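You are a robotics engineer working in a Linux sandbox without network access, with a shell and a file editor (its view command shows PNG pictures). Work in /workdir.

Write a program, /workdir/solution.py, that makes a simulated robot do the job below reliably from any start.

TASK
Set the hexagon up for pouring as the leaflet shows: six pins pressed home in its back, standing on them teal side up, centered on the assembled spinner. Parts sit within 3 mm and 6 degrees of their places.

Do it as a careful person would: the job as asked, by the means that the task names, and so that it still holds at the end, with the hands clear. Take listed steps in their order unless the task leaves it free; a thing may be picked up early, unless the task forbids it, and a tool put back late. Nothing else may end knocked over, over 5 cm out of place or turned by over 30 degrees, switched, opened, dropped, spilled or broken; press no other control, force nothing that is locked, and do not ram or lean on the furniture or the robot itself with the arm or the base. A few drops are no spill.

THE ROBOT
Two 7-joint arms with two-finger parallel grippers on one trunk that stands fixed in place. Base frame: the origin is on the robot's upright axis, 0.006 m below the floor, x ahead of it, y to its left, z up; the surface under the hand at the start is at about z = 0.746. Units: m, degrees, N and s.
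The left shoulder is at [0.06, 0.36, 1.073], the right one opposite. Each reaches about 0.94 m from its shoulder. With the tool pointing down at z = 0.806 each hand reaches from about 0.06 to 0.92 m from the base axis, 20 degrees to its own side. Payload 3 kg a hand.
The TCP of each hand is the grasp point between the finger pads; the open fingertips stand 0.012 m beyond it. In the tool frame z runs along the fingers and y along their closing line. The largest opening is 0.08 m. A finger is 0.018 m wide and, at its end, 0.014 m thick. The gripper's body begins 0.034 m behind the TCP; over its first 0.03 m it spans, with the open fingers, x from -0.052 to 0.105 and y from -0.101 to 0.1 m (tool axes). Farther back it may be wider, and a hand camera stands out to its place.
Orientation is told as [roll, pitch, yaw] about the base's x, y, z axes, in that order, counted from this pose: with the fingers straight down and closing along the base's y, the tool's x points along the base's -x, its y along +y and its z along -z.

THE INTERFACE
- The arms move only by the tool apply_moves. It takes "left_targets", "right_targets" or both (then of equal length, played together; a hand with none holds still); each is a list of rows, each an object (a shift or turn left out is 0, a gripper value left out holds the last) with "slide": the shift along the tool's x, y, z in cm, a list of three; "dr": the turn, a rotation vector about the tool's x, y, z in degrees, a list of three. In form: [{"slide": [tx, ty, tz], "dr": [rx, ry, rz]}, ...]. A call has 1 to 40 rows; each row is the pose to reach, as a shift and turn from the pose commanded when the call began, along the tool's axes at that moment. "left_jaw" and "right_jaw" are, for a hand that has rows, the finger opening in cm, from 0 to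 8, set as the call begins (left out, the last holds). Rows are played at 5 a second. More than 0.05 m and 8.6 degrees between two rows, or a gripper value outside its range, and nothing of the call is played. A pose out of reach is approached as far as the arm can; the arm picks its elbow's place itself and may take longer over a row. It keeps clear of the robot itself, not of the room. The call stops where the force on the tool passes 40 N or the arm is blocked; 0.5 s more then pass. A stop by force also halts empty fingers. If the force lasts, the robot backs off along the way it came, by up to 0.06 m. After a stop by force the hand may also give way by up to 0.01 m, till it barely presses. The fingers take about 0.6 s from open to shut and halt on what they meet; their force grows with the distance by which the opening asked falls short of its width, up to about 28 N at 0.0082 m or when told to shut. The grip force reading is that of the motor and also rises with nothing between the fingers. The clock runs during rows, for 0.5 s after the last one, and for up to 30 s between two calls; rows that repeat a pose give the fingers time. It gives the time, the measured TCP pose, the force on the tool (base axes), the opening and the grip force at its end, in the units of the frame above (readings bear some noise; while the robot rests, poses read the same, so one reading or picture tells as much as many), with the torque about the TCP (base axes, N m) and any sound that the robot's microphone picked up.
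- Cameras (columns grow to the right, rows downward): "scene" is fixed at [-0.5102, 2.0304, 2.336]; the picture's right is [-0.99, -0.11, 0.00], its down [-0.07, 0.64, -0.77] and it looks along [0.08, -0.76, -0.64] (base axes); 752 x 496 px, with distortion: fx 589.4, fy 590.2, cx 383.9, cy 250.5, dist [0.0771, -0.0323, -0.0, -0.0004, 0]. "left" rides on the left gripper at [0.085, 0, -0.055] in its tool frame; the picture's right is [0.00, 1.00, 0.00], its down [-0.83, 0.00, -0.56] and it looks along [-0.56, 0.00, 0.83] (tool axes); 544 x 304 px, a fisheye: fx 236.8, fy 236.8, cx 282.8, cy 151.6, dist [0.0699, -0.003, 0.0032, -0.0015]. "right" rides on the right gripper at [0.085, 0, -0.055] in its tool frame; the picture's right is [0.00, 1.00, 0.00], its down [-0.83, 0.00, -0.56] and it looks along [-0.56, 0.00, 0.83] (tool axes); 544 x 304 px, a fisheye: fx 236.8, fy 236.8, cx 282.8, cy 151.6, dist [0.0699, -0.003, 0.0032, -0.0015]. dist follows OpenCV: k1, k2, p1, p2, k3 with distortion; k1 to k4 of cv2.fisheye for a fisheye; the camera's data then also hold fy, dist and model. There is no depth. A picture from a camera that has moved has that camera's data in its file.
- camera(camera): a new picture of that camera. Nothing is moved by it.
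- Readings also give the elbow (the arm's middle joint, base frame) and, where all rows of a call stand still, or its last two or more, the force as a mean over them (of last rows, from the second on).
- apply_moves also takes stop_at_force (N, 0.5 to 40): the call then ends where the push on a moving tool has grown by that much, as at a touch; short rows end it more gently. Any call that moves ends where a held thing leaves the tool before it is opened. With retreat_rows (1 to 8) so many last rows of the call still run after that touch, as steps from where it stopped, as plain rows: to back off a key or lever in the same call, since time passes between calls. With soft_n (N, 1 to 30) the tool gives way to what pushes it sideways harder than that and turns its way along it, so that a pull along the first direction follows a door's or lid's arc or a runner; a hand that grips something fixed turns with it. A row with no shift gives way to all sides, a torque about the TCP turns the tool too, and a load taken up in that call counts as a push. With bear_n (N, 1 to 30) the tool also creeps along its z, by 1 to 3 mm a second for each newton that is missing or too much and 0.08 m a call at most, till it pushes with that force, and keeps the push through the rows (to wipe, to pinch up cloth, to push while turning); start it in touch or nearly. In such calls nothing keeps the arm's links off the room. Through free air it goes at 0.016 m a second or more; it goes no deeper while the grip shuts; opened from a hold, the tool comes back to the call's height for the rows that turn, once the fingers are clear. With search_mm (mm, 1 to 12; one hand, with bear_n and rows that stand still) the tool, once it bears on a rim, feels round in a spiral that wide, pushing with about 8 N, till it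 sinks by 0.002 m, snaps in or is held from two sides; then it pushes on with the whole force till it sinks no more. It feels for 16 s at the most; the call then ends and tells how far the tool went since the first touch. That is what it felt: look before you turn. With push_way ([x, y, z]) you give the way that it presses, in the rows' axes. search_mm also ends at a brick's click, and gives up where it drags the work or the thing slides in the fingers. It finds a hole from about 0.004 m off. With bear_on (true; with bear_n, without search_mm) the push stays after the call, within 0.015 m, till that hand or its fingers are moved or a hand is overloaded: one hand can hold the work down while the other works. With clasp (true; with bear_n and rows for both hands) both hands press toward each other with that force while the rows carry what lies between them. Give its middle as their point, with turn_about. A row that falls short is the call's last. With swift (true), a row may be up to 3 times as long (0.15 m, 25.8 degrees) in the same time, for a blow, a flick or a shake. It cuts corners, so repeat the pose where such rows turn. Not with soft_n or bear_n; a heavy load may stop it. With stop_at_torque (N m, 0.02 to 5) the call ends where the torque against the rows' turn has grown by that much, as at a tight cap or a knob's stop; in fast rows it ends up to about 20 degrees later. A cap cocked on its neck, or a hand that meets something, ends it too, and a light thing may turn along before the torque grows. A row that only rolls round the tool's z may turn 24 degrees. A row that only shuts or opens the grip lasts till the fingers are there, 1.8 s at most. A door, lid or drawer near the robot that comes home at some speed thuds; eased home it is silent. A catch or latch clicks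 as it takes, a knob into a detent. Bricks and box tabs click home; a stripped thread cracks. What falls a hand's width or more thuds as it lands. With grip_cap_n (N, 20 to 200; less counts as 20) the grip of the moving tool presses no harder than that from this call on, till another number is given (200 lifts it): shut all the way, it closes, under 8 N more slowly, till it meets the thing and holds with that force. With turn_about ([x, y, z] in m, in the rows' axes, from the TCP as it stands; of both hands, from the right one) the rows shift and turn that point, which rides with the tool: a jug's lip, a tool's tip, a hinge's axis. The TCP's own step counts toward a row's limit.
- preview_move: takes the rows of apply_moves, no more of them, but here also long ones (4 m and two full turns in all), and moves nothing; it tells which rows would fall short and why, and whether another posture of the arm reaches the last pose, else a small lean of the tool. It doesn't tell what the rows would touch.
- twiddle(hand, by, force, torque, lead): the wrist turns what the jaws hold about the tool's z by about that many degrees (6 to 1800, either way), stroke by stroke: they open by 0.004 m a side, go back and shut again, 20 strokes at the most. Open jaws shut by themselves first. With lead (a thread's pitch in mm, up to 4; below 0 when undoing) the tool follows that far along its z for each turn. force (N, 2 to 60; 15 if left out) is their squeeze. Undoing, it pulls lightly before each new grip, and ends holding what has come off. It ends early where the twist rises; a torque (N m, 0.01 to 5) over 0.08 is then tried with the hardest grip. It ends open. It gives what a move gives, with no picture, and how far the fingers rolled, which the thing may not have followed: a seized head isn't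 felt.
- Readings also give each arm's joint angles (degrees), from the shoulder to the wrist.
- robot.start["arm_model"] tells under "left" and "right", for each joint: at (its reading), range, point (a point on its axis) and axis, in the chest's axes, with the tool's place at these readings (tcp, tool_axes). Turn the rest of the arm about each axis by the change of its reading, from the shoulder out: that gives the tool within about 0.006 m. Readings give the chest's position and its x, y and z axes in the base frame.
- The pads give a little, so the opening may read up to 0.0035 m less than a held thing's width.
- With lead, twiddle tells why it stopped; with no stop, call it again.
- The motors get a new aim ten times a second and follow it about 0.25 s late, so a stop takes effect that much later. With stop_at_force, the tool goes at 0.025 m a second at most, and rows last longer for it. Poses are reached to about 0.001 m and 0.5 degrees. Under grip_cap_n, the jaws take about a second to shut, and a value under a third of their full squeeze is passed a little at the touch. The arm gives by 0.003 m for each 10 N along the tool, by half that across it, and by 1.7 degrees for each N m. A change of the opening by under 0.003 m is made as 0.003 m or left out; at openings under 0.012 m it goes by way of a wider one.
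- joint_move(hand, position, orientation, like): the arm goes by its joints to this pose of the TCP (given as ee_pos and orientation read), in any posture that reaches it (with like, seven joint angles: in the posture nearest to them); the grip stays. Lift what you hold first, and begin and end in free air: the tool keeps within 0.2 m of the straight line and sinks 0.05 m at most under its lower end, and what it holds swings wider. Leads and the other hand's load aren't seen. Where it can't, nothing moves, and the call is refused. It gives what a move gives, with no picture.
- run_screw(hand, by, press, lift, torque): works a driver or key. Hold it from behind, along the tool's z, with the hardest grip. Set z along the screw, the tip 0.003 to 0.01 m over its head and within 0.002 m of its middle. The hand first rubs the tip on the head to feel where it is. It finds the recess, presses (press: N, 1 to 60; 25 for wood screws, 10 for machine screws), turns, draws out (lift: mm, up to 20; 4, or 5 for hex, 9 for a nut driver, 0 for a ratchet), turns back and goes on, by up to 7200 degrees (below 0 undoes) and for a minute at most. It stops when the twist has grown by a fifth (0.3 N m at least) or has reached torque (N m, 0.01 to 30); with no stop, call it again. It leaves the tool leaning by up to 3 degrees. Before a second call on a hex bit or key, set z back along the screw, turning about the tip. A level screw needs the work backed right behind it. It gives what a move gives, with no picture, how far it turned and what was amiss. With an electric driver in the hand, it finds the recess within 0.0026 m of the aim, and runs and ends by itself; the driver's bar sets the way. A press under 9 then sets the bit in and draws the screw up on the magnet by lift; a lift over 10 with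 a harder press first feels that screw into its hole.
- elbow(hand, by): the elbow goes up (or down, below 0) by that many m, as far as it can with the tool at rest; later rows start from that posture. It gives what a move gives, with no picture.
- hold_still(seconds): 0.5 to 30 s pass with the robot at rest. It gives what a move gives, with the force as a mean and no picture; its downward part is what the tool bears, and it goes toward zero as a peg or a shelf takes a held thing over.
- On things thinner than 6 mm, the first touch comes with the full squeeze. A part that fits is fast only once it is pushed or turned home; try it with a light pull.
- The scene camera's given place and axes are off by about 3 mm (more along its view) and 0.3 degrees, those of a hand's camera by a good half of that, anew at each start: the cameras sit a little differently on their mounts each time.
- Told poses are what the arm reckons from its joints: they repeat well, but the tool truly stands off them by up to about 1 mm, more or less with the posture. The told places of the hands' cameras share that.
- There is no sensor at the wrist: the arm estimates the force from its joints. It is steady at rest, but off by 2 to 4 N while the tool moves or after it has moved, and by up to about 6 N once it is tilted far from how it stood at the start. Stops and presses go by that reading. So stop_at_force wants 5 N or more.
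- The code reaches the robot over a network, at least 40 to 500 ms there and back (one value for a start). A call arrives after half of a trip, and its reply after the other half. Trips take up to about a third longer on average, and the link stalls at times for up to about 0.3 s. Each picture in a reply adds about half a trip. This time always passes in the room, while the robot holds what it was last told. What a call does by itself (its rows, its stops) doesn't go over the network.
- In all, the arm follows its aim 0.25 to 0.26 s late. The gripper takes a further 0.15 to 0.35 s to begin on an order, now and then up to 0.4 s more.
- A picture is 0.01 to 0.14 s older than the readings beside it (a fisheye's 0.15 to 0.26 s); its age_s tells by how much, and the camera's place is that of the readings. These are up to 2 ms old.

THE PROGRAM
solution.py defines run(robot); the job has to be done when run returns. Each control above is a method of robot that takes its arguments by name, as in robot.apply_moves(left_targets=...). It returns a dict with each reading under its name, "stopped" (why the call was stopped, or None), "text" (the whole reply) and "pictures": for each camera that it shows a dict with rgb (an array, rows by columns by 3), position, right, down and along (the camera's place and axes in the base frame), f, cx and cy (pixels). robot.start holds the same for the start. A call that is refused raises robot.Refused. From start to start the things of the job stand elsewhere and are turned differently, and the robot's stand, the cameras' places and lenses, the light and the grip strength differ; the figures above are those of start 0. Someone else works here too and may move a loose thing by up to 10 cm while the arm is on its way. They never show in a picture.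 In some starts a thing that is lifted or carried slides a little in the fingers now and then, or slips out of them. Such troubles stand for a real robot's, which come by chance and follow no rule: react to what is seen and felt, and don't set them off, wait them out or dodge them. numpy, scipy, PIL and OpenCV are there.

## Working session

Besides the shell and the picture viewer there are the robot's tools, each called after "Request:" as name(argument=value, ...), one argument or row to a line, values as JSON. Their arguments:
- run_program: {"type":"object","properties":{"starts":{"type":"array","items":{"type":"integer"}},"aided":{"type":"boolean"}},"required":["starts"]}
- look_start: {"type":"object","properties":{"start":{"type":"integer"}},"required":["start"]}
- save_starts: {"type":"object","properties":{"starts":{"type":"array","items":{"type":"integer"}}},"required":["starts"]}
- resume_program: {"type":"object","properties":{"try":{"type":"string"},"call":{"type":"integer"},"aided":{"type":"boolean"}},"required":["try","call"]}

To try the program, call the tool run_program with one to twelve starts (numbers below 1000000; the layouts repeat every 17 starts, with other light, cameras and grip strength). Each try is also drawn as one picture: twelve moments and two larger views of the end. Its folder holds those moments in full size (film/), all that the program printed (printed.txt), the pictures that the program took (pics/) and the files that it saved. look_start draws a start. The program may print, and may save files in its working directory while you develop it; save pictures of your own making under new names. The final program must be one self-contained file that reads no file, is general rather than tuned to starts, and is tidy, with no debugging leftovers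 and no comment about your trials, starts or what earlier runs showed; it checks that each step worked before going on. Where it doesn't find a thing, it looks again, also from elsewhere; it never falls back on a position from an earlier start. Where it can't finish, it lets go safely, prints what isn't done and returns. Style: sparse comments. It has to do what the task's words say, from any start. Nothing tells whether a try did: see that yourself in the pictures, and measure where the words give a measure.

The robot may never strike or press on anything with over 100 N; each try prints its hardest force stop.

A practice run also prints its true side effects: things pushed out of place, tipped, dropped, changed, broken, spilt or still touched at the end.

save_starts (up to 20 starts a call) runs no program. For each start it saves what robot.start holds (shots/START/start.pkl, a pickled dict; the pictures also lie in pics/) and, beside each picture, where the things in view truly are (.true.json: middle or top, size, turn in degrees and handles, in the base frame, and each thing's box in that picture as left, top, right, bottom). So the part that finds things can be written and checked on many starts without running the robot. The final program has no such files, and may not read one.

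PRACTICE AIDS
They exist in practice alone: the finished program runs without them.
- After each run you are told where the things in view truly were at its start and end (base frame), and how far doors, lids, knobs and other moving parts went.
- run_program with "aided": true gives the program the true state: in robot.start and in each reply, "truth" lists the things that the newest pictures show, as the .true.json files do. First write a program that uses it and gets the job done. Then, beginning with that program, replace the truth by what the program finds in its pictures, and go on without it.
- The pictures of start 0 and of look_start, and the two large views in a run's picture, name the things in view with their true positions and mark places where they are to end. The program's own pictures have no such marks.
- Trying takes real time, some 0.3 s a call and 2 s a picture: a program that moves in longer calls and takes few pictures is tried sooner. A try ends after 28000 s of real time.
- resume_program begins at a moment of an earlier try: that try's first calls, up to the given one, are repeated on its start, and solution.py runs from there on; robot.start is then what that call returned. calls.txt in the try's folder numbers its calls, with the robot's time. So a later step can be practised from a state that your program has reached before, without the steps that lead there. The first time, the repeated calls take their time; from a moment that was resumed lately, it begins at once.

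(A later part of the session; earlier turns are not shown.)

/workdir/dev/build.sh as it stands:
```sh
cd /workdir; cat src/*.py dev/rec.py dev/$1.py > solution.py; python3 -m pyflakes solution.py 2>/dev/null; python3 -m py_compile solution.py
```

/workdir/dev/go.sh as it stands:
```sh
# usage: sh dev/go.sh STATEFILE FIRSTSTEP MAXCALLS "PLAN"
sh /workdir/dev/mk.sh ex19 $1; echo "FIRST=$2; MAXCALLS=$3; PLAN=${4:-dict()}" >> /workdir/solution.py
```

```bash
cd /workdir && cat src/f_pins.py
```

```text
# ---------------------------------------------------------------- getting the pins

TIPS = 12 * MM
GRIP_DEPTH = 14.5


def yaws_of(hand, p, step=30):
    """Turns about the upright, from the middle of the wrist's range outward."""
    offsets = np.array(sorted(range(-150, 151, step), key=abs))
    return bearing(p - SHOULDER[hand]) - 45 * SIDE[hand] + offsets, np.abs(offsets)


def pin_views(bench, hand, c):
    """Two close pictures of a pin, from where nothing hides it."""
    def eyes(yaw):
        p, R = eye(c, 0.13, yaw, 12)
        return [(p + d * R[:, 1], R) for d in (0.04, -0.04)]

    def openness(yaw):
        sight = [c + t * (p + R @ CAMERA_AT - c) for p, R in eyes(yaw) for t in np.arange(0.06, 0.5, 0.04)]
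        strain = max(apart(p, eased(hand, p, R)) for p, R in eyes(yaw))
        return min(bench.clearance(np.array(sight), 0, ["pins"]), 8) - 300 * strain

    yaws = bearing(c - SHOULDER[hand]) + SIDE[hand] * vec(0, -45, 45, -90, 90, -135)
    return [bench.look_from(hand, *pose, jaw=0.05) for pose in eyes(max(yaws, key=openness))]


def over_rack(bench, c, margin=5):
    off = np.abs(bench.parts["board"].local(c) - RACK_AT)
    return off[0] < RACK_HALF[0] and off[1] < margin


def hole_under(bench, c):
    gaps = np.linalg.norm((bench.parts["hexagon"].local(c) - HOLE_PLACES)[:, :2], axis=1)
    return gaps.argmin() if gaps.min() < 5 else None


def as_it_rests(bench, pin):
    """Rounds a measured pin to the way that pins stand or lie, where it is close to that."""
    mm, ground = MM * pin.scale, bench.ground(pin.c)
    c, n = pin.c + 0.8 * MM * UP, pin.n
    if tilt_of(n) < 30 and (over_rack(bench, c) or hole_under(bench, c) is not None):
        n = -n * np.sign(n[2])
    if tilt_of(n) < 12 and abs(c[2] - ground - 8 * mm) < 3 * mm:
        c, n = at_height(c, ground + 8 * mm), UP * np.sign(n[2])
    elif tilt_of(n) > 81 and abs(c[2] - ground - 6.8 * mm) < 4.5 * mm:
        c, n = at_height(c, ground + 6.8 * mm), at_height(n, 0)
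    return Pin(c, n, pin.scale, pin.miss)


def examine(bench, hand, near):
    """Measures the pins round a place; returns the one at that place, if there is one."""
    views = pin_views(bench, hand, near)
    bench.pins = [pin for pin in bench.pins if apart(pin.c, near) > 0.055]
    bench.note_spots(views, 0.15, near)
    spots = sorted((pin for pin in bench.pins if apart(pin.c, near) <= 0.055), key=lambda pin: apart(pin.c, near))
    bench.pins = [pin for pin in bench.pins if pin not in spots]
    for spot in spots or [Pin(near, UP, bench.scale)]:
        pin = find_pin(views, spot.c, bench.scale)
        if pin is None or pin.miss > 0.3 or abs(pin.c[2] - bench.top - 0.025) > 0.04:
            if apart(spot.c, near) > 0.02:
                bench.pins.append(spot)
            continue
        pin, hole = as_it_rests(bench, pin), hole_under(bench, pin.c)
        if hole is not None and pin.n[2] < -0.9:
            bench.filled[hole] = True
        elif all(norm(pin.c - known.c) > 0.008 for known in bench.pins):
            bench.pins.append(pin)
    close = [pin for pin in bench.pins if pin.miss is not None and apart(pin.c, near) < 0.035]
    return min(close, key=lambda pin: apart(pin.c, near), default=None)


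def in_tool(pin, pose, squared=True):
    """The pin in a tool's frame; jaws that shut on it square it between them."""
    p, R = pose
    flat = vec(1, not squared, 1)
    return Pin((pin.c - p) @ R * flat, pin.n @ R * flat, pin.scale)


def in_room(pin, pose):
    p, R = pose
    return Pin(p + R @ pin.c, R @ pin.n, pin.scale)


def needle_grip(bench, pin):
    """Where the left hand can pinch the needle of a pin that lies or stands on its head."""
    if pin.n[2] > 0.9:
        yaws, costs = yaws_of("left", pin.c)
        poses = [(pin.at(HEAD + 1) + TIPS * UP, down(yaw)) for yaw in yaws]
        return bench.best_pose("left", poses, 0.012, [pin], 0.003 * costs)[0]
    if abs(pin.n[2]) > 0.2:
        return None
    R = axes(-UP, pin.n)
    p = at_height(pin.at(HEAD) + 10.5 * MM * R[:, 0], pin.at(HEAD + 4)[2] - 6.8 * MM * pin.scale + TIPS + 1.6 * MM)
    return bench.best_pose("left", [(p, R)], 0.012, [pin])[0]


def body_grip(bench, hand, pin):
    """The best way to take a pin by its head: (pose, opening), or None.

    The needle would stick in a pad, so a grip on the head's two ends stays beside it.
    """
    z = max(bench.ground(pin.c) + 1.6 * MM, pin.c[2] - 5.2 * MM) + TIPS
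    grips = []
    for spin in range(0, 360, 15):
        R = down(bearing(pin.n) + spin)
        along = abs(pin.n @ R[:, 1])
        if along > 0.55 and spin % 180 != 90:
            continue
        shifts = vec(11.8, -11.8) if along > 0.55 else vec(0, 3, -3, 6, -6)
        opening = np.ptp(pin.extremes()[:-1] @ R[:, 1]) + 5 * MM
        costs = 3 * along * abs(pin.n @ R[:, 0]) + 0.18 * np.abs(shifts) + 0.002 * abs(wrist_turn(hand, pin.c, R))
        poses = [(at_height(pin.c + d * MM * R[:, 0], z), R) for d in shifts]
        pose, score = bench.best_pose(hand, poses, opening, [pin], costs)
        grips += [(score, pose, opening)] * (pose is not None)
    return max(grips, key=lambda grip: grip[0])[1:] if grips else None


def lay_out(bench, hand, pin, grip):
    """Carries a pin to an open place and lays it so that the left hand can get at its needle."""
    (p, R), opening = grip
    bench.pick(hand, (p, R), opening, (0.005, 0.022))
    bench.pins.remove(pin)
    spot = bench.open_spot()
    rise = max(bench.top + 0.8 * MM - pin.extremes()[:, 2].min(), bench.top + 1.6 * MM + TIPS - p[2])
    spins = [turn(UP, a) for a in range(0, 360, 15)]
    poses = [(at_height(spot, pin.c[2] + rise) + S @ (p - pin.c), S @ R) for S in spins]
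    costs = [0.02 * max(60.0, abs(wrist_turn("left", spot, down(bearing(-S @ pin.n))))) + 0.003 * angle_between(S, spins[0])
             for S in spins]
    pose = bench.best_pose(hand, poses, opening, costs=np.array(costs))[0]
    if pose is None:
        raise Trouble("there is no room to lay a pin")
    bench.pins.insert(0, Pin(spot + 0.007 * UP, UP, bench.scale, miss=None))
    bench.step_by(hand, 0.03 * UP, step=0.015, rest=0)
    bench.put_down(hand, pose, under=0.01)


def square_up(bench, hand, pin):
    """Pushes a pin that the fingers can't get round from its open side, until it lies along what blocks it."""
    c = at_height(pin.c, bench.ground(pin.c) + TIPS + 2 * MM)
    ways = heading(np.arange(0, 360, 10))
    poses = [(c + 15.6 * MM * way + 4 * MM * UP, axes(-UP, side * way)) for way in ways for side in (1, -1)]
    pose = bench.best_pose(hand, poses, 0, [pin], 0.005 * wrist_turns(hand, poses), enough=20)[0]
    if pose:
        p = at_height(pose[0], c[2])
        start = p + 0.013 * unit(p - c)
        bench.fly(hand, start + 0.025 * UP, pose[1], jaw=0, under=0)
        if bench.lower(hand, start) < 3 * MM:
            bench.lower(hand, p)
        bench.go(hand, [(start + 0.025 * UP, pose[1])], step=0.01, rest=0)


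def hand_over(bench, held):
    """The right hand takes the head of the pin that the left one holds by its needle."""
    rig = bench.rig
    lean = (90 + np.degrees(np.arctan2(-held.n[2], held.n[0]))) / 2
    giving, R = rpy(0, -lean, -90), rpy(0, -lean, 90)
    spot = bench.open_spot()
    for height in np.arange(0.06, 0.2, 0.01):
        c = spot + height * UP
        poses = [(c - giving @ held.c, giving)] + [(c + R @ vec(0, y, -0.04), R) for y in (0.035, -0.035)]
        if bench.hand_clearance(poses + [(c, R)], 0.06).min() > 45:
            break
    bench.fly("left", *poses[0], rest=2)
    pin = in_room(held, rig.pose("left"))
    bench.fly("right", c - 0.13 * R[:, 2], R, 0.06, rest=0)
    views = []
    for pose in poses[1:]:
        bench.go("right", [pose], rest=2)
        views.append(rig.look("right"))
    for _ in range(2):
        patches = [Patch(view, pin.c) for view in views]
        if not all(patch.shows_pin for patch in patches):
            raise Trouble("the pin is not in the left hand")
        pin = refine_pin(patches, pin, [3 * MM] * 3 + [0.1] * 2)
    log("handover", np.round((pin.c - c) @ R / MM, 1), np.round(pin.n @ R, 2), round(pin.miss, 2))
    if pin.miss > 0.4 or norm(pin.c - c) > 0.01 or pin.n @ R[:, 2] < 0.9:
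        raise Trouble("the pin sits badly in the left hand")
    if pin.n @ R[:, 2] < np.cos(np.radians(7)):
        R = axes(pin.n, R[:, 0])
    p = pin.c + R[:, 2] * ((GRIP_DEPTH - HEAD / 2) * MM * pin.scale - TIPS)
    bench.go_exactly("right", p - 0.022 * R[:, 2], R, jaw=0.024, rest=2)
    bench.step_by("right", 0.022 * R[:, 2], step=0.006)
    back = spot + UP * 0.024, down(yaws_of("right", spot)[0][0])
    if not 0.008 < bench.shut("right", lambda: bench.put_down("right", back)) < 0.016:
        bench.release("right", 0.024)
        raise Trouble("the right hand missed the pin's head")
    bench.release("left", 0.012)
    bench.step_by("left", 0.01 * R[:, 2] - 0.06 * giving[:, 2], step=0.025, rest=0)
    bench.park("left")
    return in_tool(Pin(pin.c, R[:, 2], pin.scale), (p, R))


def fetch_pin(bench):
    """Works on the next loose pin; returns how it sits in the right hand once it is there, needle outward."""
    near = bench.pins[0].c
    hands = HANDS[::-1] if over_rack(bench, near, 10) else HANDS
    hands = [hand for hand in hands if span(hand, near, DOWNWARD) < 0.68] or [nearer_hand(near)]
    for hand in hands:
        pin = examine(bench, hand, near)
        log("examined", hand, near, None if pin is None else (pin.c, pin.n, round(pin.miss, 2)))
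        if pin is None:
            return None
        near = pin.c
        if pin.n[2] < -0.9:
            yaws, costs = yaws_of("right", near)
            poses = [(pin.at(GRIP_DEPTH) - TIPS * pin.n, axes(pin.n, -heading(yaw))) for yaw in yaws]
            pose = bench.best_pose("right", [(p + MM * UP, R) for p, R in poses], 0.022, [pin], 0.003 * costs)[0]
            if hand == "right" and pose:
                bench.pick(hand, pose, 0.022, (0.008, 0.016), depth=0.02)
                bench.pins.remove(pin)
                bench.step_by(hand, -0.03 * pin.n, step=0.01, rest=0)
                return in_tool(pin, pose)
            continue
        pose = needle_grip(bench, pin)
        if pose and hand == "left":
            bench.pick(hand, pose, 0.012, (-0.004, 0.003))
            bench.pins.remove(pin)
            bench.step_by(hand, 0.03 * UP, step=0.015, rest=0)
            return hand_over(bench, in_tool(pin, pose))
        grip = None if pose and hand != hands[-1] else body_grip(bench, hand, pin)
        if grip:
            return lay_out(bench, hand, pin, grip)
    bench.pins.remove(pin)
    bench.pins.append(pin)
    if pin.n[2] > -0.9:
        square_up(bench, hand, pin)
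    return None


def look_for_pins(bench):
    """Looks over the board and the table round it from close above."""
    board, shift = bench.parts["board"], 35.0 * (0, 1, -1)[bench.surveys % 3]
    bench.surveys += 1
    for u, v in ((360, -130), (360, 80), (130, 80), (130, -130), (-100, -130), (-100, 80), (-330, -40)):
        c = board.at([u + shift, v, 0])
        bench.note_spots(bench.look_at(nearer_hand(c), c, 0.26, (shift,), 8))


# ---------------------------------------------------------------- setting the pins

def pressing_pose(bench, hole):
    yaws, costs = yaws_of("right", hole)
    poses = [(hole + UP * (TIPS + 2 * MM), down(yaw)) for yaw in yaws]
    return bench.best_pose("right", poses, 0.022, ["hexagon", "pins"], 0.02 * costs, enough=15)[0]


def usable_holes(bench, panel):
    """The holes that have the board under them and that the right hand gets at."""
    holes = panel.at(HOLE_PLACES)
    inside = (BOARD_HALF - np.abs(bench.parts["board"].local(holes)))[:, :2].min(1)
    return [i for i in range(6) if inside[i] > 5 and pressing_pose(bench, holes[i]) is not None]


def bar_grips(panel):
    """Poses that pinch one of the frame's bars from above."""
    return [(panel.at(way * (APOTHEM + RECESS) / 2 - 8.5 * UP) + TIPS * panel.R[:, 2],
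             axes(-panel.R[:, 2], panel.R @ np.cross(way, side * UP))) for way in BAR_WAYS for side in (1, -1)]


def pin_grips(panel):
    """Poses that take the hexagon by a seated pin. A pinch on its soft frame would squeeze the pins out."""
    return [(panel.at(hole + (HEAD - GRIP_DEPTH) * UP) + TIPS * panel.R[:, 2], panel.R @ axes(-UP, np.cross(hole, side * UP)))
            for hole in HOLE_PLACES for side in (1, -1)]


BY_BAR = dict(opening=0.038, widths=(0.01, 0.029), squeeze=0.011)
BY_PIN = dict(opening=0.024, widths=(0.008, 0.016), depth=0.02)


def hexagon_places(bench, wanted, least):
    """Free places for the hexagon, those first where most of the wanted holes are usable."""
    panel, board, foot = (bench.parts[name] for name in ("hexagon", "board", "foot"))
    outline = np.vstack([polygon(hexagon(a), 6, 0)[0] for a in (APOTHEM, 60, 35, 12)]) - (THICK - 3) * UP
    places = board.at(np.mgrid[-370:371:10, -110:111:10, THICK:THICK + 1].reshape(3, -1).T)
    crowding = (0.225 - np.linalg.norm((places - foot.p)[:, :2], axis=1)).clip(0)
    options = []
    for spin in range(-180, 180, 15):
        R = turn(UP, bearing(panel.R[:, 0]) + spin)
        holes, body = (places[:, None] + points @ R.T * MM * bench.scale for points in (HOLE_PLACES, outline))
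        backed = (BOARD_HALF - np.abs(board.local(holes)))[..., :2].min(2) > 10
        near = np.linalg.norm((holes - SHOULDER["right"])[..., :2], axis=2) < 0.76
        count = (backed & near)[:, wanted].sum(1)
        costs = np.linalg.norm(places - panel.p, axis=1) + 3 * crowding + 3e-4 * abs(spin) - 0.03 * backed.sum(1) - count
        good = np.flatnonzero(count >= least)
        good = good[bench.clearance(body[good], 0, ["hexagon"]) > 6]
        options += [(costs[i], Part(panel.shape, places[i], R, bench.scale)) for i in good]
    return [goal for _, goal in sorted(options, key=lambda option: option[0])]


def shift_hexagon(bench, wanted):
    """Moves the hexagon if that makes all wanted holes usable, or if none is; tells whether it did."""
    def usable(place):
        return len(set(wanted) & set(usable_holes(bench, place)))

    panel = bench.parts["hexagon"]
    if usable(panel) == len(wanted):
        return False
    least = len(wanted) if usable(panel) else 1
    grips_of, hold = (pin_grips, BY_PIN) if any(bench.filled) else (bar_grips, BY_BAR)
    offered = np.repeat(bench.filled, 2) | (hold is BY_BAR)
    for goal in hexagon_places(bench, wanted, least)[:300]:
        grips = [(start, end) for start, end, there in zip(grips_of(panel), grips_of(goal), offered) if there]
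        scores = [min(bench.best_pose("right", [pose], hold["opening"], ["hexagon"], enough=10)[1] for pose in pair)
                  - 0.005 * wrist_turns("right", pair).max() for pair in grips]
        if max(scores) > -np.inf and usable(goal) >= least:
            start, end = grips[int(np.argmax(scores))]
            log("shift", panel.p, goal.p, round(angle_between(panel.R, goal.R)), usable(panel), usable(goal), wanted)
            bench.pick("right", start, name="hexagon", **hold)
            way = [(p + height * UP, R) for (p, R), height in ((start, 0.05), (end, 0.05), (end, 0.012))]
            bench.go("right", way, step=0.015, about=panel.in_tool(start).p)
            bench.parts["hexagon"] = goal
            bench.put_down("right", end)
            return True
    return False


def standing_pins(views, panel):
    """For each hole, the pin that the pictures show in it, or None."""
    pins = []
    for hole in HOLE_PLACES:
        pin = Pin(panel.at(hole + UP * HEAD / 2), -panel.R[:, 2], panel.scale)
        patches = [patch for patch in (Patch(view, pin.c) for view in views) if patch.shows_pin]
        pin = refine_pin(patches, pin, [1.5 * MM] * 3 + [0.1] * 2) if len(patches) > 1 else None
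        if pin: log("  hole", np.round(panel.local(pin.c) - hole, 1), round(tilt_of(pin.n), 1), round(pin.miss, 2))
        upright = pin and pin.miss < 0.5 and tilt_of(pin.n) < 25 and apart(panel.local(pin.c), hole) < 4
        pins.append(pin if upright else None)
    return pins


def check_hexagon(bench):
    panel, views = bench.refind("hexagon", "right")
    pins = standing_pins(views, panel)
    bench.filled = [pin is not None for pin in pins]
    return pins


def push(bench, p):
    """Presses the right hand down toward p, harder step by step, until a pin snaps in or the push is firm."""
    rig = bench.rig
    for depth in np.arange(0, 14, 1.5) * MM:
        stopped = rig.move("right", p - depth * UP, step=0.002)
        proud = rig.pose("right")[0][2] - p[2]
        if stopped or rig.heard("snap") or rig.force("right")[2] > 29 or proud + depth > 12.5 * MM:
            break
    log("   push", round(depth / MM, 1), round(proud / MM, 1), rig.force("right"), rig.heard("snap"))
    return proud


def insert(bench, held):
    rig = bench.rig
    for _ in range(4):
        panel = bench.parts["hexagon"]
        empty = [i for i in usable_holes(bench, panel) if not bench.filled[i]]
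        if not empty:
            raise Trouble("no empty hole can be got at")
        hole = panel.at(HOLE_PLACES[empty[0]])
        R = pressing_pose(bench, hole)[1] @ axes(held.n, vec(1, 0, 0)).T
        bench.fly("right", hole - R @ held.at(HEAD + NEEDLE) + 0.02 * UP, R, under=0.015, rest=2)
        view = rig.look("right")
        expected = in_room(held, view.tool)
        patch = Patch(view, expected.c, 20 * MM)
        if not patch.shows_pin or rig.opening("right") < 0.007:
            raise Trouble("the pin is not in the right hand")
        pin, seen = refine_pin([patch], expected, [MM, MM, 3 * MM, 0.2, 0.2]), panel.fitted([view], (4, 3, 2, 2))
        log("hover", np.round((pin.c - expected.c) @ R / MM, 1), np.round(pin.n @ R, 2), round(pin.miss, 2), "hex", np.round((seen.at(HOLE_PLACES[empty[0]]) - hole) / MM, 1), round(seen.share, 2))
        if seen.share < 0.55 or apart(seen.p, panel.p) > 0.008:
            check_hexagon(bench)
            continue
        if norm(pin.c - expected.c) > 2.5 * MM or pin.n @ expected.n < np.cos(np.radians(10)):
            held = in_tool(pin, view.tool, squared=False)
            continue
        bench.parts["hexagon"], hole = seen, seen.at(HOLE_PLACES[empty[0]])
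        hover = hole - R @ held.at(HEAD + NEEDLE) + 0.003 * UP
        home = hover - (3 + NEEDLE * bench.scale) * MM * UP
        bench.go_exactly("right", hover, R, step=0.008)
        short = bench.lower("right", home + 3 * MM * UP)
        log("short", round(short / MM, 1), rig.force("right"))
        if short < 7 * MM and push(bench, home) < 5 * MM:
            bench.filled[empty[0]] = True
            rig.move("right", at_height(rig.pose("right")[0], max(rig.pose("right")[0][2], home[2])), step=0.005)
            bench.release("right", 0.024)
            bench.step_by("right", 0.03 * UP, step=0.015, rest=0)
            return
        bench.go("right", [(hover + 0.017 * UP, R)], step=0.008)
        check_hexagon(bench)
    raise Trouble("the pin did not go into its hole")


def press_home(bench):
    """Presses on the pins' heads with shut fingertips, the proudest first, until all six have snapped in."""
    pins = check_hexagon(bench)
    for i in sorted((i for i in usable_holes(bench, bench.parts["hexagon"]) if pins[i]), key=lambda i: -pins[i].c[2]):
        if bench.rig.snaps >= 6:
            break
        head = bench.parts["hexagon"].at(HOLE_PLACES[i] + HEAD * UP)
        pose = pressing_pose(bench, head - HEAD * MM * UP)
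        if pose is None:
            raise Trouble("a pin can't be got at to press it")
        bench.fly("right", head + (TIPS + 0.02) * UP, pose[1], jaw=0, under=0, rest=0)
        bench.go_exactly("right", head + (TIPS + 0.007) * UP, pose[1], step=0.01)
        bench.lower("right", head + (TIPS - 0.004) * UP)
        log("touch", i, round((bench.rig.pose("right")[0][2] - TIPS - head[2]) / MM, 1), bench.rig.force("right"))
        proud = push(bench, head + (TIPS - 0.004) * UP)
        log("pressed", i, round(proud / MM, 1), bench.rig.force("right"), "snap" in bench.rig.reply["text"])
        bench.go("right", [(head + (TIPS + 0.02) * UP, pose[1])], step=0.012, rest=0)


def set_pins(bench):
    check_hexagon(bench)
    for _ in range(30):
        unsure = list(range(6)) * (bench.rig.snaps < 6)
        if shift_hexagon(bench, [i for i in range(6) if not bench.filled[i]] or unsure):
            check_hexagon(bench)
        elif all(bench.filled):
            bench.pins = []
            if unsure:
                press_home(bench)
            if all(check_hexagon(bench)):
                bench.rig.snaps = 6
                return
        elif not bench.pins:
            look_for_pins(bench)
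        else:
            held = fetch_pin(bench)
            if held:
                insert(bench, held)
    raise Trouble("not all six pins are home")
```

```bash
cd /workdir && cat src/g_spinner.py src/h_stand.py src/i_run.py
```

```text
# ---------------------------------------------------------------- the spinner

SEAT = {"disc": 47.2, "platter": 52.0}
LOOSELY = dict(rise=4, tilt=4)


def above_seat(bench, name, part):
    return (part.p[2] - bench.top) / MM - SEAT[name] * bench.scale


def knob_grips(disc):
    return [(disc.at((KNOB - 1.5) * UP), disc.R @ rpy(0, pitch, yaw), 0.1 * abs(pitch))
            for pitch in (0, -20, 20) for yaw in range(0, 360, 20)]


def rim_grips(platter):
    """Pinches across the rim, leaning by about as much as the platter sags in them."""
    grips = []
    for lean, bite, cost in ((9, 8.0, 0), (0, 6.5, 6)):
        for out in heading(np.arange(0, 360, 15)):
            along = turn(np.cross(UP, out), lean) @ -UP
            c = platter.at(out * (PLATTER_R - PLATTER_WALL / 2 - 0.5) + UP * PLATTER_RIM + along * bite)
            for side in (1, -1):
                R = platter.R @ axes(along, side * np.cross(UP, out))
                grips.append((c - TIPS * R[:, 2], R, cost))
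    return grips


def placing(held, R, c):
    """The pose, turned like R, in which a held part lies level with its middle at c."""
    R = levelling(R @ held.R[:, 2]) @ R
    return c - R @ held.p, R


def plan_transfer(bench, name, hands, grips, opening, target):
    """The hand, its grip and its turn at the target that have the most room, with little turning in between."""
    part, best = bench.parts[name], (-np.inf, None)
    spins = vec(0, 30, -30, 60, -60, 90, -90)
    for hand in hands:
        for p, R, cost in grips:
            first = bench.best_pose(hand, [(p, R)], opening, [name], enough=15)[1]
            first -= cost + 0.02 * abs(wrist_turn(hand, p, R)) + 10 * apart(p, SHOULDER[hand])
            if first + 15 > best[0]:
                poses = [placing(part.in_tool((p, R)), turn(UP, a) @ R, target) for a in spins]
                costs = [0.03 * abs(a) + 0.02 * abs(wrist_turn(hand, *pose)) + 10 * apart(pose[0], SHOULDER[hand])
                         for a, pose in zip(spins, poses)]
                end, second = bench.best_pose(hand, poses, opening, [name, "foot", "disc"], np.array(costs), enough=15)
                if first + second > best[0]:
                    best = first + second, (hand, (p, R), end[1])
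    if best[1] is None:
        raise Trouble(f"the {name} can't be got at")
    return best[1]


def look_at_held(bench, hand, held):
    """Measures how a part sits in the hand, where it may have sagged or slid; returns it in the room as well."""
    view = bench.rig.look(hand)
    expected, (p, R) = held.in_room(view.tool), view.tool
    best = expected.fitted([view], (8, 6, 4, 3, 2), **LOOSELY)
    for S in [turn(axis, sign * a) for a in (2.5, 6, 10, 15) for axis in R.T for sign in (1, -1)]:
        if best.share > 0.75:
            break
        best = max(best, expected.turned(S, p).fitted([view], (8, 6, 4, 3, 2), **LOOSELY), key=lambda part: part.share)
    log("in hand", np.round((best.p - expected.p) / MM, 1), round(tilt_of(best.R[:, 2]), 1), round(best.share, 2), bench.rig.opening(hand))
    if best.share < 0.5 or not bench.holds(hand):
        raise Trouble("the part is no longer held properly")
    return best.in_tool(view.tool), best


def seat(bench, name, hand, held, R, target):
    """Lines a held part up over its post and lowers it, a little to one side or another if it does not go on."""
    over = target + 0.023 * UP
    for offset in [ORIGIN, *heading(vec(0, 180, 60, 240, 120, 300)) * 1.2 * MM, ORIGIN]:
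        for _ in range(4):
            bench.go_exactly(hand, *placing(held, R, over + offset), step=0.01, about=held.p, rest=2)
            held, part = look_at_held(bench, hand, held)
            if norm(part.p - over - offset) < 1.5 * MM and tilt_of(part.R[:, 2]) < 1.2:
                break
        p, R = placing(held, R, target + offset)
        bench.go_exactly(hand, p + 0.021 * UP, R, step=0.005)
        bench.lower(hand, p + 0.009 * UP, force=6)
        held, part = look_at_held(bench, hand, held)
        log("entered?", offset / MM, np.round((part.p - target) / MM, 1), round(tilt_of(part.R[:, 2]), 1))
        if above_seat(bench, name, part) < 14:
            bench.lower(hand, p, force=6)
            return held
    raise Trouble(f"the {name} does not go on")


def press_hub(bench, name, hand):
    """Presses a part that sticks on its post down, with a fingertip on either side of the knob."""
    part = bench.parts[name]
    yaws, costs = yaws_of(hand, part.p)
    poses = [(part.p + TIPS * UP, down(yaw)) for yaw in yaws]
    pose = bench.best_pose(hand, poses, 0.04, [name, "disc", "foot"], 0.02 * costs, enough=15)[0]
    if pose is None:
        raise Trouble(f"the {name} can't be pressed down")
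    bench.fly(hand, pose[0] + 0.025 * UP, pose[1], 0.04, under=0)
    bench.lower(hand, pose[0] - (above_seat(bench, name, part) + 2) * MM * UP, force=10)
    bench.step_by(hand, 0.05 * UP, step=0.015, rest=0)
    bench.parts[name] = part.turned(levelling(part.R[:, 2]), part.p)
    bench.parts[name].p[2] = bench.top + SEAT[name] * MM * bench.scale


def mount(bench, name, base, grips_of, opening, widths):
    """Sets the disc on the foot's spindle, or the platter on the disc's knob."""
    def plan(hands):
        target = at_height(bench.parts[base].p, bench.top + SEAT[name] * MM * bench.scale)
        return target, *plan_transfer(bench, name, hands, grips_of(bench.parts[name]), opening, target)

    pressed = False
    for _ in range(6):
        part = bench.parts[name]
        on_post = apart(part.p, bench.parts[base].p) < 0.02
        hand = nearer_hand(part.p)
        if not on_post:
            hand = plan(HANDS)[1]
            bench.refind(base, hand, slant=0)
        part = bench.refind(name, hand, slant=14 * on_post, **LOOSELY if on_post or name == "platter" else {})[0]
        high, tilt = above_seat(bench, name, part), tilt_of(part.R[:, 2])
        log("seated?", name, round(high, 1), round(tilt, 1), np.round((part.p - bench.parts[base].p) / MM, 1))
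        if abs(high) < 2 and tilt < 2.5:
            for under in (bench.parts[base], bench.parts["foot"]):
                under.p = at_height(part.p, under.p[2])
            return
        if apart(part.p, bench.parts[base].p) < 0.02 and 0 < high < 14 and tilt < 8 and not pressed:
            press_hub(bench, name, hand)
            pressed = True
            continue
        target, hand, grip, R = plan([hand])
        bench.pick(hand, grip, opening, widths, name=name)
        held = part.in_tool(bench.rig.pose(hand))
        height = target[2] + 0.03
        bench.step_by(hand, UP * max(height - part.p[2], 0.02), step=0.008, rest=2)
        held, part = look_at_held(bench, hand, held)
        stops = [(bench.rig.aim[hand][1], part.p), (R, target)]
        bench.go(hand, [placing(held, Q, at_height(c, height)) for Q, c in stops], step=0.015, about=held.p, rest=0)
        held = seat(bench, name, hand, held, R, target)
        bench.parts[name] = held.in_room(bench.rig.pose(hand))
        bench.release(hand, opening)
        bench.step_by(hand, -0.03 * bench.rig.aim[hand][1][:, 2], step=0.015, rest=0)
    raise Trouble(f"the {name} is not seated")


def mount_disc(bench):
    mount(bench, "disc", "foot", knob_grips, 0.046, (0.02, 0.03))


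def mount_platter(bench):
    mount(bench, "platter", "disc", rim_grips, 0.014, (0.0015, 0.009))


# ---------------------------------------------------------------- standing the hexagon up

ACROSS, AHEAD = vec(0, -1, 0), vec(1, 0, 0)
HANDOVER_LEAN = 55
BITE, FINGER = 0.014, 0.014


def roll(bench, hand, x):
    """Rolls a hand that lies level until its x points that way, with the camera passing over the top."""
    p, R = bench.rig.aim[hand]
    side = np.cross(R[:, 2], UP)
    by = np.degrees(np.arctan2(x @ side, x[2]) - np.arctan2(R[:, 0] @ side, R[2, 0]))
    bench.follow(hand, [(p, turn(R[:, 2], a) @ R) for a in np.linspace(0, by, int(abs(by) / 6) + 2)[1:]])


def midair(bench, hand):
    """Where a hand can hold the hexagon out to the other one, with open table under it."""
    def worth(c):
        holding, looking = (c - 0.083 * way, axes(way, UP)), eye(c + 0.025 * AHEAD, 0.21, 0, 0)
        stretch = max(span(hand, *holding), span(other(hand), *looking), span(other(hand), c + 0.083 * way, DOWNWARD))
        return min(apart(c, platter.p), 0.26) + MM * board.local(c)[1] - 10 * max(stretch, 0.66) + 10 * min(c @ way, 0)

    board, platter, way = bench.parts["board"], bench.parts["platter"], SIDE[hand] * ACROSS
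    places = board.at(np.mgrid[-300:361:15, -60:61:15, 0:1].reshape(3, -1).T) + 0.19 * UP
    return max(places, key=worth)


def out_from_under(bench, panel):
    """How far the hexagon has to go sideways before it can rise past the platter."""
    platter = bench.parts["platter"]
    corners = panel.at(hexagon(APOTHEM))
    under = min(corners, key=lambda corner: apart(corner, platter.p))[2] < platter.p[2] - 0.005
    return under * unit(at_height(panel.p - platter.p, 0)) * max(0.0, 0.216 * bench.scale - apart(panel.p, platter.p))


def lift_hexagon(bench):
    """The right hand lifts the hexagon; returns it in the tool's frame."""
    panel = bench.refind("hexagon", "right", **LOOSELY if bench.setbacks else {})[0]
    grips = pin_grips(panel)[::2]
    costs = 0.02 * wrist_turns("right", grips) + [10 * apart(p, SHOULDER["right"]) - 100 * p[2] for p, _ in grips]
    grip = bench.best_pose("right", grips, BY_PIN["opening"], ["hexagon"], costs, enough=8)[0]
    if grip is None:
        raise Trouble("the hexagon can't be got at")
    bench.pick("right", grip, name="hexagon", **BY_PIN)
    held, out = panel.in_tool(bench.rig.pose("right")), out_from_under(bench, panel)
    bench.go("right", [(grip[0] + d, grip[1]) for d in (0.006 * UP, 0.006 * UP + out, 0.09 * UP + out)], step=0.012, rest=0)
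    return held


def turn_over(bench, held):
    """The left hand takes the edge of the hexagon, which hangs from the right one; returns its face in that hand."""
    rig, mm = bench.rig, MM * bench.scale
    middle, lean = midair(bench, "left"), turn(ACROSS, HANDOVER_LEAN)
    inside, level = held.at(-THICK / 2 * UP), axes(-UP, ACROSS)
    bench.go("right", [(middle - R @ inside, R) for R in (level, lean @ level)], step=0.02, about=inside, rest=2)
    bench.fly("left", middle - 0.16 * ACROSS, axes(ACROSS, UP), 0.05, rest=0)
    roll(bench, "left", lean @ AHEAD)
    back = look_at_held(bench, "right", held)[1]
    way = max(BAR_WAYS @ back.R.T, key=lambda side: side @ ACROSS)
    log("hanging", np.round((back.at(-THICK / 2 * UP) - middle) / MM, 1), np.round(way @ lean, 3), np.round(back.R[:, 2] @ lean, 3))
    REC.tr("panel"), log(back.at(-THICK / 2 * UP))
    p, R = back.at(-THICK / 2 * UP) - way * (APOTHEM * mm - BITE + TIPS), axes(way, np.cross(back.R[:, 2], way))
    if norm(back.p - middle) > 0.035 or R[:, 0] @ lean @ AHEAD < 0.94:
        raise Trouble("the hexagon hangs askew")
    bench.go_exactly("left", p - 0.025 * way, R, step=0.02)
    if not bench.holds("right") or bench.lower("left", p) > 3 * MM:
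        raise Trouble("the left hand can't get at the hexagon's edge")
    face = Part(SHAPES["face"], back.at(-THICK * UP), back.R @ np.diag([1, -1, -1]), bench.scale).in_tool(rig.pose("left"))
    if not 0.007 < bench.shut("left", lambda: set_down(bench, "left", face), squeeze=0.004) < 0.02 or rig.snaps < 6:
        bench.release("left", 0.05)
        raise Trouble("the left hand did not get the hexagon's edge")
    snap("both")
    bench.release("right", BY_PIN["opening"])
    del bench.parts["hexagon"]
    p, R = rig.aim["right"]
    bench.step_by("right", -0.03 * R[:, 2], step=0.01, rest=0)
    bench.go("right", [(p + 0.12 * ACROSS - 0.08 * R[:, 2], R), (middle + 0.22 * ACROSS + 0.14 * UP, down(0))], rest=0)
    bench.park("right")
    roll(bench, "left", -AHEAD)
    snap("rolled")
    return face


def measure_face(bench, hand, face):
    """Looks with the other hand at how the hexagon sits in this one."""
    expected, views = face.in_room(bench.rig.pose(hand)), []
    for d in (-0.035, 0.025):
        bench.go(other(hand), [eye(expected.p + d * AHEAD, 0.21, 0, 0)], jaw=0.08, rest=2)
        views.append(bench.rig.look(other(hand)))
    bench.work_with(hand)
    guesses = [expected, Plan(views, expected.p[2]).search(expected.shape, bench.scale)]
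    seen = max((guess.fitted(views, (10, 7, 5, 3, 2), rise=5, tilt=5) for guess in guesses), key=lambda part: part.share)
    log("face in hand", np.round((seen.p - expected.p) / MM, 1), np.round(seen.R[:, 2], 3), round(wrap(bearing(seen.R[:, 0]), 60), 1), round(seen.share, 2))
    REC.tr("panel"), log(seen.at(-THICK / 2 * UP))
    if seen.share < 0.55 or not bench.holds(hand):
        raise Trouble("the hexagon is not in the hand")
    return seen.in_tool(bench.rig.pose(hand))


def setting_down(bench, face, way):
    """The hand's poses: with the far pins on the platter, with the near edge on its lower finger, and clear."""
    platter, mm = bench.parts["platter"], MM * bench.scale
    axis = np.cross(UP, way)
    p, R = placing(face, axes(way, axis * face.R[1, 2]), platter.p + (THICK + STILT) * mm * UP)
    stood = face.in_room((p, R))
    pivot = platter.p + way * (((stood.at(HOLE_PLACES) - platter.p) @ way).max() + 5.8 * mm)
    near = face.R @ BAR_WAYS[(BAR_WAYS @ face.R[2]).argmin()]
    edge = (APOTHEM * mm + near @ face.p) / near[2]
    contact = vec(0, -0.025 * np.sign(R[2, 1]), edge)
    S, steep = turn(axis, 15), turn(axis, 45) @ R
    drop = (TIPS - edge + FINGER) * np.sqrt(0.5) + 1.5 * MM - STILT * mm
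    q = at_height(p + edge * R[:, 2] - 5 * MM * way, platter.p[2] + STILT * mm + max(drop, 0)) - steep @ contact
    return [(pivot + S @ (p - pivot), S @ R), (q, steep), (q - (max(drop, 0) + 1.5 * MM) * way, steep)], contact


def set_down(bench, hand, face):
    """The gripper is too wide to lay the hexagon level: it tips it on to its far pins, then lets it slide off a finger."""
    rig, platter = bench.rig, bench.parts["platter"]

    def room(plan):
        gap = bench.hand_clearance(plan[0], 0.05, ["platter", "disc", "foot", "face"]).min()
        return min(gap, 10) + 100 * all(in_reach(hand, *pose) for pose in plan[0])

    ways = heading(bearing(platter.p - SHOULDER[hand]) - SIDE[hand] * vec(50, 35, 65, 20, 80))
    ((p, R), tipped, clear), contact = max((setting_down(bench, face, way) for way in ways), key=room)
    bench.work_with(hand)
    if face.in_room(rig.aim[hand]).R[2, 2] < 0.9 and abs(rig.aim[hand][1][2, 2]) < 0.3:
        roll(bench, hand, -AHEAD)
    bench.go(hand, [(p + 0.06 * UP, R)], step=0.02, rest=0)
    bench.go_exactly(hand, p + 0.012 * UP, R, step=0.01)
    bench.lower(hand, p - 2 * MM * UP)
    bench.parts["face"] = Part(face.shape, platter.p + (THICK + STILT) * MM * bench.scale * UP,
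                               face.in_room(placing(face, R, ORIGIN)).R, bench.scale)
    snap("tilted")
    bench.release(hand, 0.028)
    rig.grip(hand, 0.05)
    snap("50")
    bench.go(hand, [tipped], step=0.005, about=contact)
    snap("tipped")
    bench.go(hand, [clear], step=0.003)
    bench.step_by(hand, -0.04 * clear[1][:, 2], step=0.006, rest=0)
    bench.step_by(hand, 0.06 * UP, rest=0)
    snap("away")


def nudge(bench, face, off):
    """Pushes on one of the hexagon's sides with shut fingertips, to take out most of the offset."""
    sides = sorted(BAR_WAYS @ face.R.T, key=lambda side: -side @ off)
    for side in unit(np.array(sides[:2]) * vec(1, 1, 0)):
        p = face.p + side * (APOTHEM * MM * bench.scale + 9.3 * MM)
        poses = [(p, axes(-UP, sign * side)) for sign in (-1, 1)]
        for hand in (nearer_hand(p), other(nearer_hand(p))):
            costs = np.array([0.01 * abs(wrist_turn(hand, *pose)) for pose in poses])
            pose = bench.best_pose(hand, [(q + 0.005 * side, R) for q, R in poses], 0, ["face"], costs, enough=10)[0]
            if pose:
                bench.work_with(hand)
                bench.fly(hand, pose[0] + 0.025 * UP, pose[1], jaw=0, under=0)
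                bench.go_exactly(hand, *pose, step=0.008)
                bench.lower(hand, p - side * (side @ off))
                bench.step_by(hand, 0.006 * side, step=0.004, rest=0)
                bench.step_by(hand, 0.04 * UP, step=0.02, rest=0)
                face.p = face.p - side * (side @ off)
                return
    raise Trouble("the hexagon's side can't be got at")


def scooping(face, way, side, pitch, bite):
    """Poses that get the lower of the open fingers under one side and raise it, till the jaws can shut on it."""
    feet = face.at(HOLE_PLACES[HOLE_PLACES @ way < -1] - 5.8 * way - (THICK + STILT) * UP)
    pivot, edge = feet[feet[:, 2].argmin()], face.at(APOTHEM * way - THICK * UP)
    level, inward, along = levelling(face.R[:, 2]), -face.R @ way, face.R @ np.cross(way, UP)
    R = axes(inward, side * along)
    first, last = turn(along, pitch + np.degrees(np.arcsin(inward[2]))) @ R, level @ turn(along, pitch) @ R
    rise, twist = (Rotation.from_matrix(S).as_rotvec() for S in (level @ turn(along, pitch - 11), last @ first.T))
    poses = []
    for t in np.linspace(0, 1, 18) ** 1.5:
        S, Q = Rotation.from_rotvec(t * rise).as_matrix(), Rotation.from_rotvec(t * twist).as_matrix() @ first
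        contact = vec(0, -0.04 * side, TIPS - bite - t * (BITE + 3 * MM - bite))
        poses.append((pivot + S @ (edge + MM * inward - pivot) - Q @ contact, Q))
    return [(poses[0][0] - (bite + 6 * MM) * inward, first)] + poses


def scoop(bench, face):
    """Picks up a hexagon that has fallen teal side up; returns the hand and the face in it."""
    options = []
    for hand, way, side, pitch, bite in product(HANDS, BAR_WAYS, (1, -1), (52, 60), (7 * MM, 12 * MM)):
        poses = scooping(face, way, side, pitch, bite)
        p, R = poses[1]
        beyond = bench.parts["board"].local(face.at(-140 * way))
        if (face.R @ way)[2] > -0.1 and beyond[1] > -BOARD_HALF[1] and in_reach(hand, p, R):
            room = min(bench.best_pose(hand, [pose], 0.08, ["face"])[1] for pose in poses[:2] + poses[6::6])
            ease = 3 * R[:, 2] @ unit(at_height(p - SHOULDER[hand], 0)) - 0.01 * abs(wrist_turn(hand, p, R))
            options.append((room + ease + 0.4 * bite / MM - 0.1 * pitch - 10 * abs(R[2, 0]), hand, way, side, poses))
    score, hand, way, side, poses = max(options, key=lambda option: option[0], default=[-np.inf] * 5)
    if score == -np.inf:
        raise Trouble("the fallen hexagon can't be got at")
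    (p, R), (q, Q) = poses[0], poses[-1]
    log("scoop", hand, R[:, 2], R[:, 0], round(score, 1), sum(o[0] > -np.inf for o in options))
    bench.work_with(hand)
    bench.fly(hand, p + 0.04 * UP, R, 0.08, under=0)
    bench.go_exactly(hand, p + 0.008 * UP, R, step=0.012)
    bench.lower(hand, p)
    bench.lower(hand, poses[1][0])
    snap("under")
    bench.follow(hand, poses[2:] + poses[-1:])
    snap("raised")
    turned = axes(vec(0, side, 0), -UP) @ axes(UP, way).T
    held = Part(face.shape, vec(0, side * THICK / 2, APOTHEM) * MM * bench.scale + (TIPS - BITE) * UP, turned, bench.scale)
    bench.rig.grip(hand, 0.04)
    if not 0.007 < bench.shut(hand, lambda: set_down(bench, hand, held), squeeze=0.004) < 0.02:
        bench.release(hand, 0.08)
        raise Trouble("the fingers did not get the hexagon's edge")
    snap("shut")
    R = axes(SIDE[hand] * ACROSS, side * SIDE[hand] * AHEAD)
    middle = midair(bench, hand)
    high = at_height(q + Q @ held.p, middle[2])
    bench.go(hand, [(high - Q @ held.p, Q), (middle - R @ held.p, R)], step=0.015, about=held.p, rest=2)
    return hand, held


def centre_hexagon(bench):
    for _ in range(8):
        platter = bench.parts["platter"]
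        face, views = bench.refind("face", nearer_hand(bench.parts["face"].p), slant=0, **LOOSELY)
        for view in views:
            view.blind |= cv2.dilate(view.teal.astype(np.uint8), np.ones((5, 5), np.uint8)) > 0
        rim = Part(SHAPES["rim"], platter.at(PLATTER_RIM * UP), platter.R, bench.scale).fitted(views, scale=0.004)
        if rim.share < 0.8:
            rim = Plan(views, rim.p[2]).search(rim.shape, bench.scale).fitted(views, scale=0.004)
        if rim.share > 0.7:
            platter.p = at_height(rim.p, platter.p[2])
        off = at_height(face.p - platter.p, 0)
        high = (face.p[2] - platter.p[2]) / MM - (THICK + STILT) * bench.scale
        log("centred?", np.round(off / MM, 1), round(high, 1), round(tilt_of(face.R[:, 2]), 1), round(face.share, 2), "rim", round(rim.share, 2), platter.p)
        REC.tr("panel"), REC.tr("platter")
        level = abs(high) < 3 and tilt_of(face.R[:, 2]) < 2.5
        if norm(off) < 1.3 * MM:
            if not level:
                raise Trouble("the hexagon does not stand level on its pins")
            return
        if norm(off) < 0.012 or (level and norm(off) < 0.018):
            nudge(bench, face, off)
        else:
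            hand, held = scoop(bench, face)
            set_down(bench, hand, measure_face(bench, hand, held))
    raise Trouble("the hexagon is not centred")


def find_fallen(bench):
    """Finds a hexagon that has left the hands: by its teal face, or else by the pins in its back."""
    views = bench.overview()
    name, c = "face", bench.teal_middle(views)
    if c is None:
        pins = [c for view in views for c in red_spots(view, bench.top + 0.04) if on_table(bench.parts["board"], c)]
        if not pins:
            raise Trouble("the hexagon is not to be seen")
        name, c = "hexagon", middle_of_most(np.array(pins))
    log("fallen", name, c), REC.tr("panel"), REC.tr("platter")
    bench.parts = {key: part for key, part in bench.parts.items() if key not in ("hexagon", "face")}
    bench.parts[name] = Part(SHAPES[name], c, np.eye(3), bench.scale)
    bench.refind(name, nearer_hand(c), slant=0, **LOOSELY)


def stand_hexagon(bench):
    if bench.setbacks:
        find_fallen(bench)
    if "hexagon" in bench.parts:
        if bench.rig.snaps < 6:
            set_pins(bench)
        if bench.setbacks:
            mount_platter(bench)
        face = turn_over(bench, lift_hexagon(bench))
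        set_down(bench, "left", measure_face(bench, "left", face))
    centre_hexagon(bench)


# ---------------------------------------------------------------- the job

STEPS = {Bench.survey: "finding the parts", set_pins: "pressing the six pins home",
         mount_disc: "setting the disc on the foot", mount_platter: "setting the platter on the disc",
         stand_hexagon: "standing the hexagon on the platter's middle"}


def work(bench, todo):
    while todo and bench.setbacks < 10:
        try:
            todo[0](bench)
            bench.setbacks = 0
            checkpoint(bench, todo[0].__name__)
            todo.pop(0)
        except (Trouble, bench.rig.robot.Refused) as trouble:
            print(f"While {STEPS[todo[0]]}: {trouble}")
            log("TROUBLE", trouble)
            bench.setbacks += 1
            bench.clear_hands()
            checkpoint(bench, f"trouble{REC.n}")


def run(robot):
    bench, todo = Bench(robot), list(STEPS)
    work(bench, todo)
    bench.clear_hands()
    if todo:
        print("Not done: " + "; ".join(STEPS[step] for step in todo))
```

```bash
cd /workdir && cat dev/rec.py dev/full.py dev/ex19.py dev/mk.sh dev/ed.py; ls runs | tail -40
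```

```text
import pickle as _pickle, traceback as _tb, builtins as _b
class Recorder:
    def __init__(s, robot):
        s._r=robot; s.start=robot.start; s.Refused=robot.Refused; s.n=0; s.t=0; s.truth=robot.start.get('truth',[]); s.f=open('rec.pkl','wb'); s._dump('start',{},robot.start)
    def _dump(s,name,kw,r):
        if isinstance(r,dict):
            r=dict(r)
            if r.get('pictures'): r['pictures']={c:{**p,'rgb':cv2.imencode('.png',p['rgb'])[1]} for c,p in r['pictures'].items()} if name in('camera','start') else None
        _pickle.dump((name,kw,r),s.f); s.f.flush()
    def __getattr__(s,name):
        def call(**kw):
            s.n+=1
            if s.n>LIMIT: raise RuntimeError('call limit')
            try: r=s._slip(kw) if name=='apply_moves' else getattr(s._r,name)(**kw)
            except s.Refused as e:
                s._dump(name,kw,'REFUSED '+str(e)); log('REFUSED',name,e); raise
            s._dump(name,kw,r); s.t=r.get('time',s.t)
            if name=='camera': s.truth=r.get('truth',[])
            if r.get('stopped'): log('   stopped:',r['stopped'][:150])
            for l in r['text'].split('\n'):
                if name!='camera' and ('heard' in l or 'out of reach' in l) and l.strip()!='heard: snap': log('   text:',l[:200])
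            return r
        return call
    def _slip(s,kw):
        for h in list(DUE):
            T=kw.get(h+'_targets')
            if kw.get(h+'_jaw',0)>1.15: del DUE[h]
            elif T and len(T)>2 and 'stop_at_force' not in kw and max(norm(T[-1]['slide']),norm(T[-1]['dr']))>1:
                if DUE[h]<=len(T):
                    k=max(1,DUE.pop(h)); r=s._r.apply_moves(**{h+'_targets':T[:k]}); log('INJECTED SLIP',h,r[h+'_ee_pos'],r[h+'_orientation'])
                    s._r.apply_moves(**{h+'_targets':[{}]*4,h+'_jaw':100*r[h+'_opening']+(4 if abs(rpy(*r[h+'_orientation'])[2,2])<0.4 else 1.4)})
                    if abs(rpy(*r[h+'_orientation'])[2,2])<0.4: s._r.apply_moves(**{h+'_targets':[{'slide':[0,0,-2]}]*2})
                    r=s._r.apply_moves(**{h+'_targets':[{}]*4,h+'_jaw':0}); r['stopped']='the held thing left the tool'; return r
                DUE[h]-=len(T)
        return s._r.apply_moves(**kw)
    def tr(s,name,near=None,say=True):
        L=[t for t in s.truth if t['name'].endswith(name) and 'centre' in t]
        if near is not None: L.sort(key=lambda t:np.linalg.norm(np.array(t['centre'])-near))
        if L:
            if say: log('   TRUTH',name,L[0]['centre'],L[0].get('yaw'),L[0].get('tilt'),L[0].get('foot_top_z'))
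            return L[0]
_logf=open('log.txt','w') if __name__!='__offline__' else None
REC=None
LIMIT=800
np.set_printoptions(suppress=True,linewidth=200,precision=4)
DUE={}
def SLIP(hand): return None
def log(*a):
    if a and isinstance(a[0],str) and a[0]=='gripped':
        n=SLIP(a[1])
        if n: DUE[a[1]]=n
    _b.print('[%d %.0fs]'%(REC.n,REC.t) if REC else '',*a,file=_logf,flush=True)
def checkpoint(bench,tag):
    d={k:v for k,v in bench.__dict__.items() if k not in('rig','parts','pins','held')}; d['snaps']=bench.rig.snaps
    d['parts']={n:([k for k,s in SHAPES.items() if s is p.shape][0],p.p,p.R,p.scale) for n,p in bench.parts.items()}
    d['pins']=[(p.c,p.n,p.scale,p.miss) for p in bench.pins]; d['mount']=bench.rig.mount; d['call']=REC.n
    d['at']=np.r_[bench.rig.pose('left')[0],bench.rig.pose('right')[0],REC.t]
    _pickle.dump(d,open('state_%s.pkl'%tag,'wb')); log('CHECKPOINT',tag)
def restore(bench,blob):
    import base64; d=_pickle.loads(base64.b64decode(blob))
    bench.rig.mount=d.pop('mount'); bench.rig.snaps=d.pop('snaps',6); bench.parts={n:Part(SHAPES[v[0]],*v[1:]) for n,v in d.pop('parts').items()}; bench.pins=[Pin(*p) for p in d.pop('pins')]
    bench.__dict__.update(d)
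SNAP=False
def snap(tag):
    if not SNAP: return
    REC.camera(camera='left'); T=list(REC.truth); REC.camera(camera='scene'); T=max(T,REC.truth,key=lambda T:sum(t['name'].endswith(('pin','panel')) for t in T))
    P=[t for t in T if t['name'].endswith('panel')]; Q=[t for t in T if t['name'].endswith('platter')]
    log('SNAP',tag,[(t['centre'],t['yaw'],t['tilt']) for t in P+Q],
        ' '.join('%.0f/%s'%(1000*norm(np.array(t['centre'])-P[0]['centre']),t['tilt']) for t in T if t['name'].endswith('pin')) if P else '')

_run=run
def run(robot):
    global REC
    REC=Recorder(robot)
    try: _run(REC)
    except Exception: log(_tb.format_exc())
    log('END')

def SLIP(hand):
    return PLAN[hand].pop(0) if PLAN.get(hand) else None
def run(robot):
    global REC,SNAP,LIMIT
    REC=Recorder(robot); bench=Bench(REC); restore(bench,BLOB); LIMIT=MAXCALLS
    try:
        work(bench,list(STEPS)[FIRST:]); bench.clear_hands()
    except Exception: log(_tb.format_exc())
# usage: sh dev/mk.sh exN STATEFILE
cd /workdir; sh dev/build.sh $1; echo "BLOB='$(base64 -w0 $2)'" >> solution.py
def sub(f,a,b):
    f='/workdir/src/'+f; s=open(f).read(); assert s.count(a)==1,(f,a,s.count(a)); open(f,'w').write(s.replace(a,b))
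def between(f,a,b,new):
    f='/workdir/src/'+f; s=open(f).read(); i=s.index(a); j=s.index(b,i) if b else len(s); open(f,'w').write(s[:i]+new+s[j:])
017_start18
018_start18
019_start0
019_start24
020_start0
020_start18
020_start24
021_start24
022_start18
023_start18
024_start18
025_start18
026_start35
026_start36
026_start37
027_start0
028_start34
028_start38
028_start39
028_start40
028_start41
028_start42
029_start34
030_start34
031_start43
031_start44
031_start45
031_start46
031_start47
031_start48
031_start49
031_start50
031_start54
031_start55
031_start56
031_start59
034_start34
035_start34
036_start34
037_start34
```

```bash
cd /workdir && sh dev/go.sh runs/028_start34/state_mount_platter.pkl 4 160 "dict(left=[18])" && echo "SNAP=True" >> solution.py && tail -3 solution.py | cut -c1-200
```

```text
BLOB='gASV4wUAAAAAAAB9lCiMBmZpbGxlZJRdlCiIiIiIiIhljAN0b3CUjBZudW1weS5fY29yZS5tdWx0aWFycmF5lIwGc2NhbGFylJOUjAVudW1weZSMBWR0eXBllJOUjAJmOJSJiIeUUpQoSwOMATyUTk5OSv////9K/////0sAdJRiQwhvp4P0NhroP5SGlFKUjA
FIRST=4; MAXCALLS=160; PLAN=dict(left=[18])
SNAP=True
```

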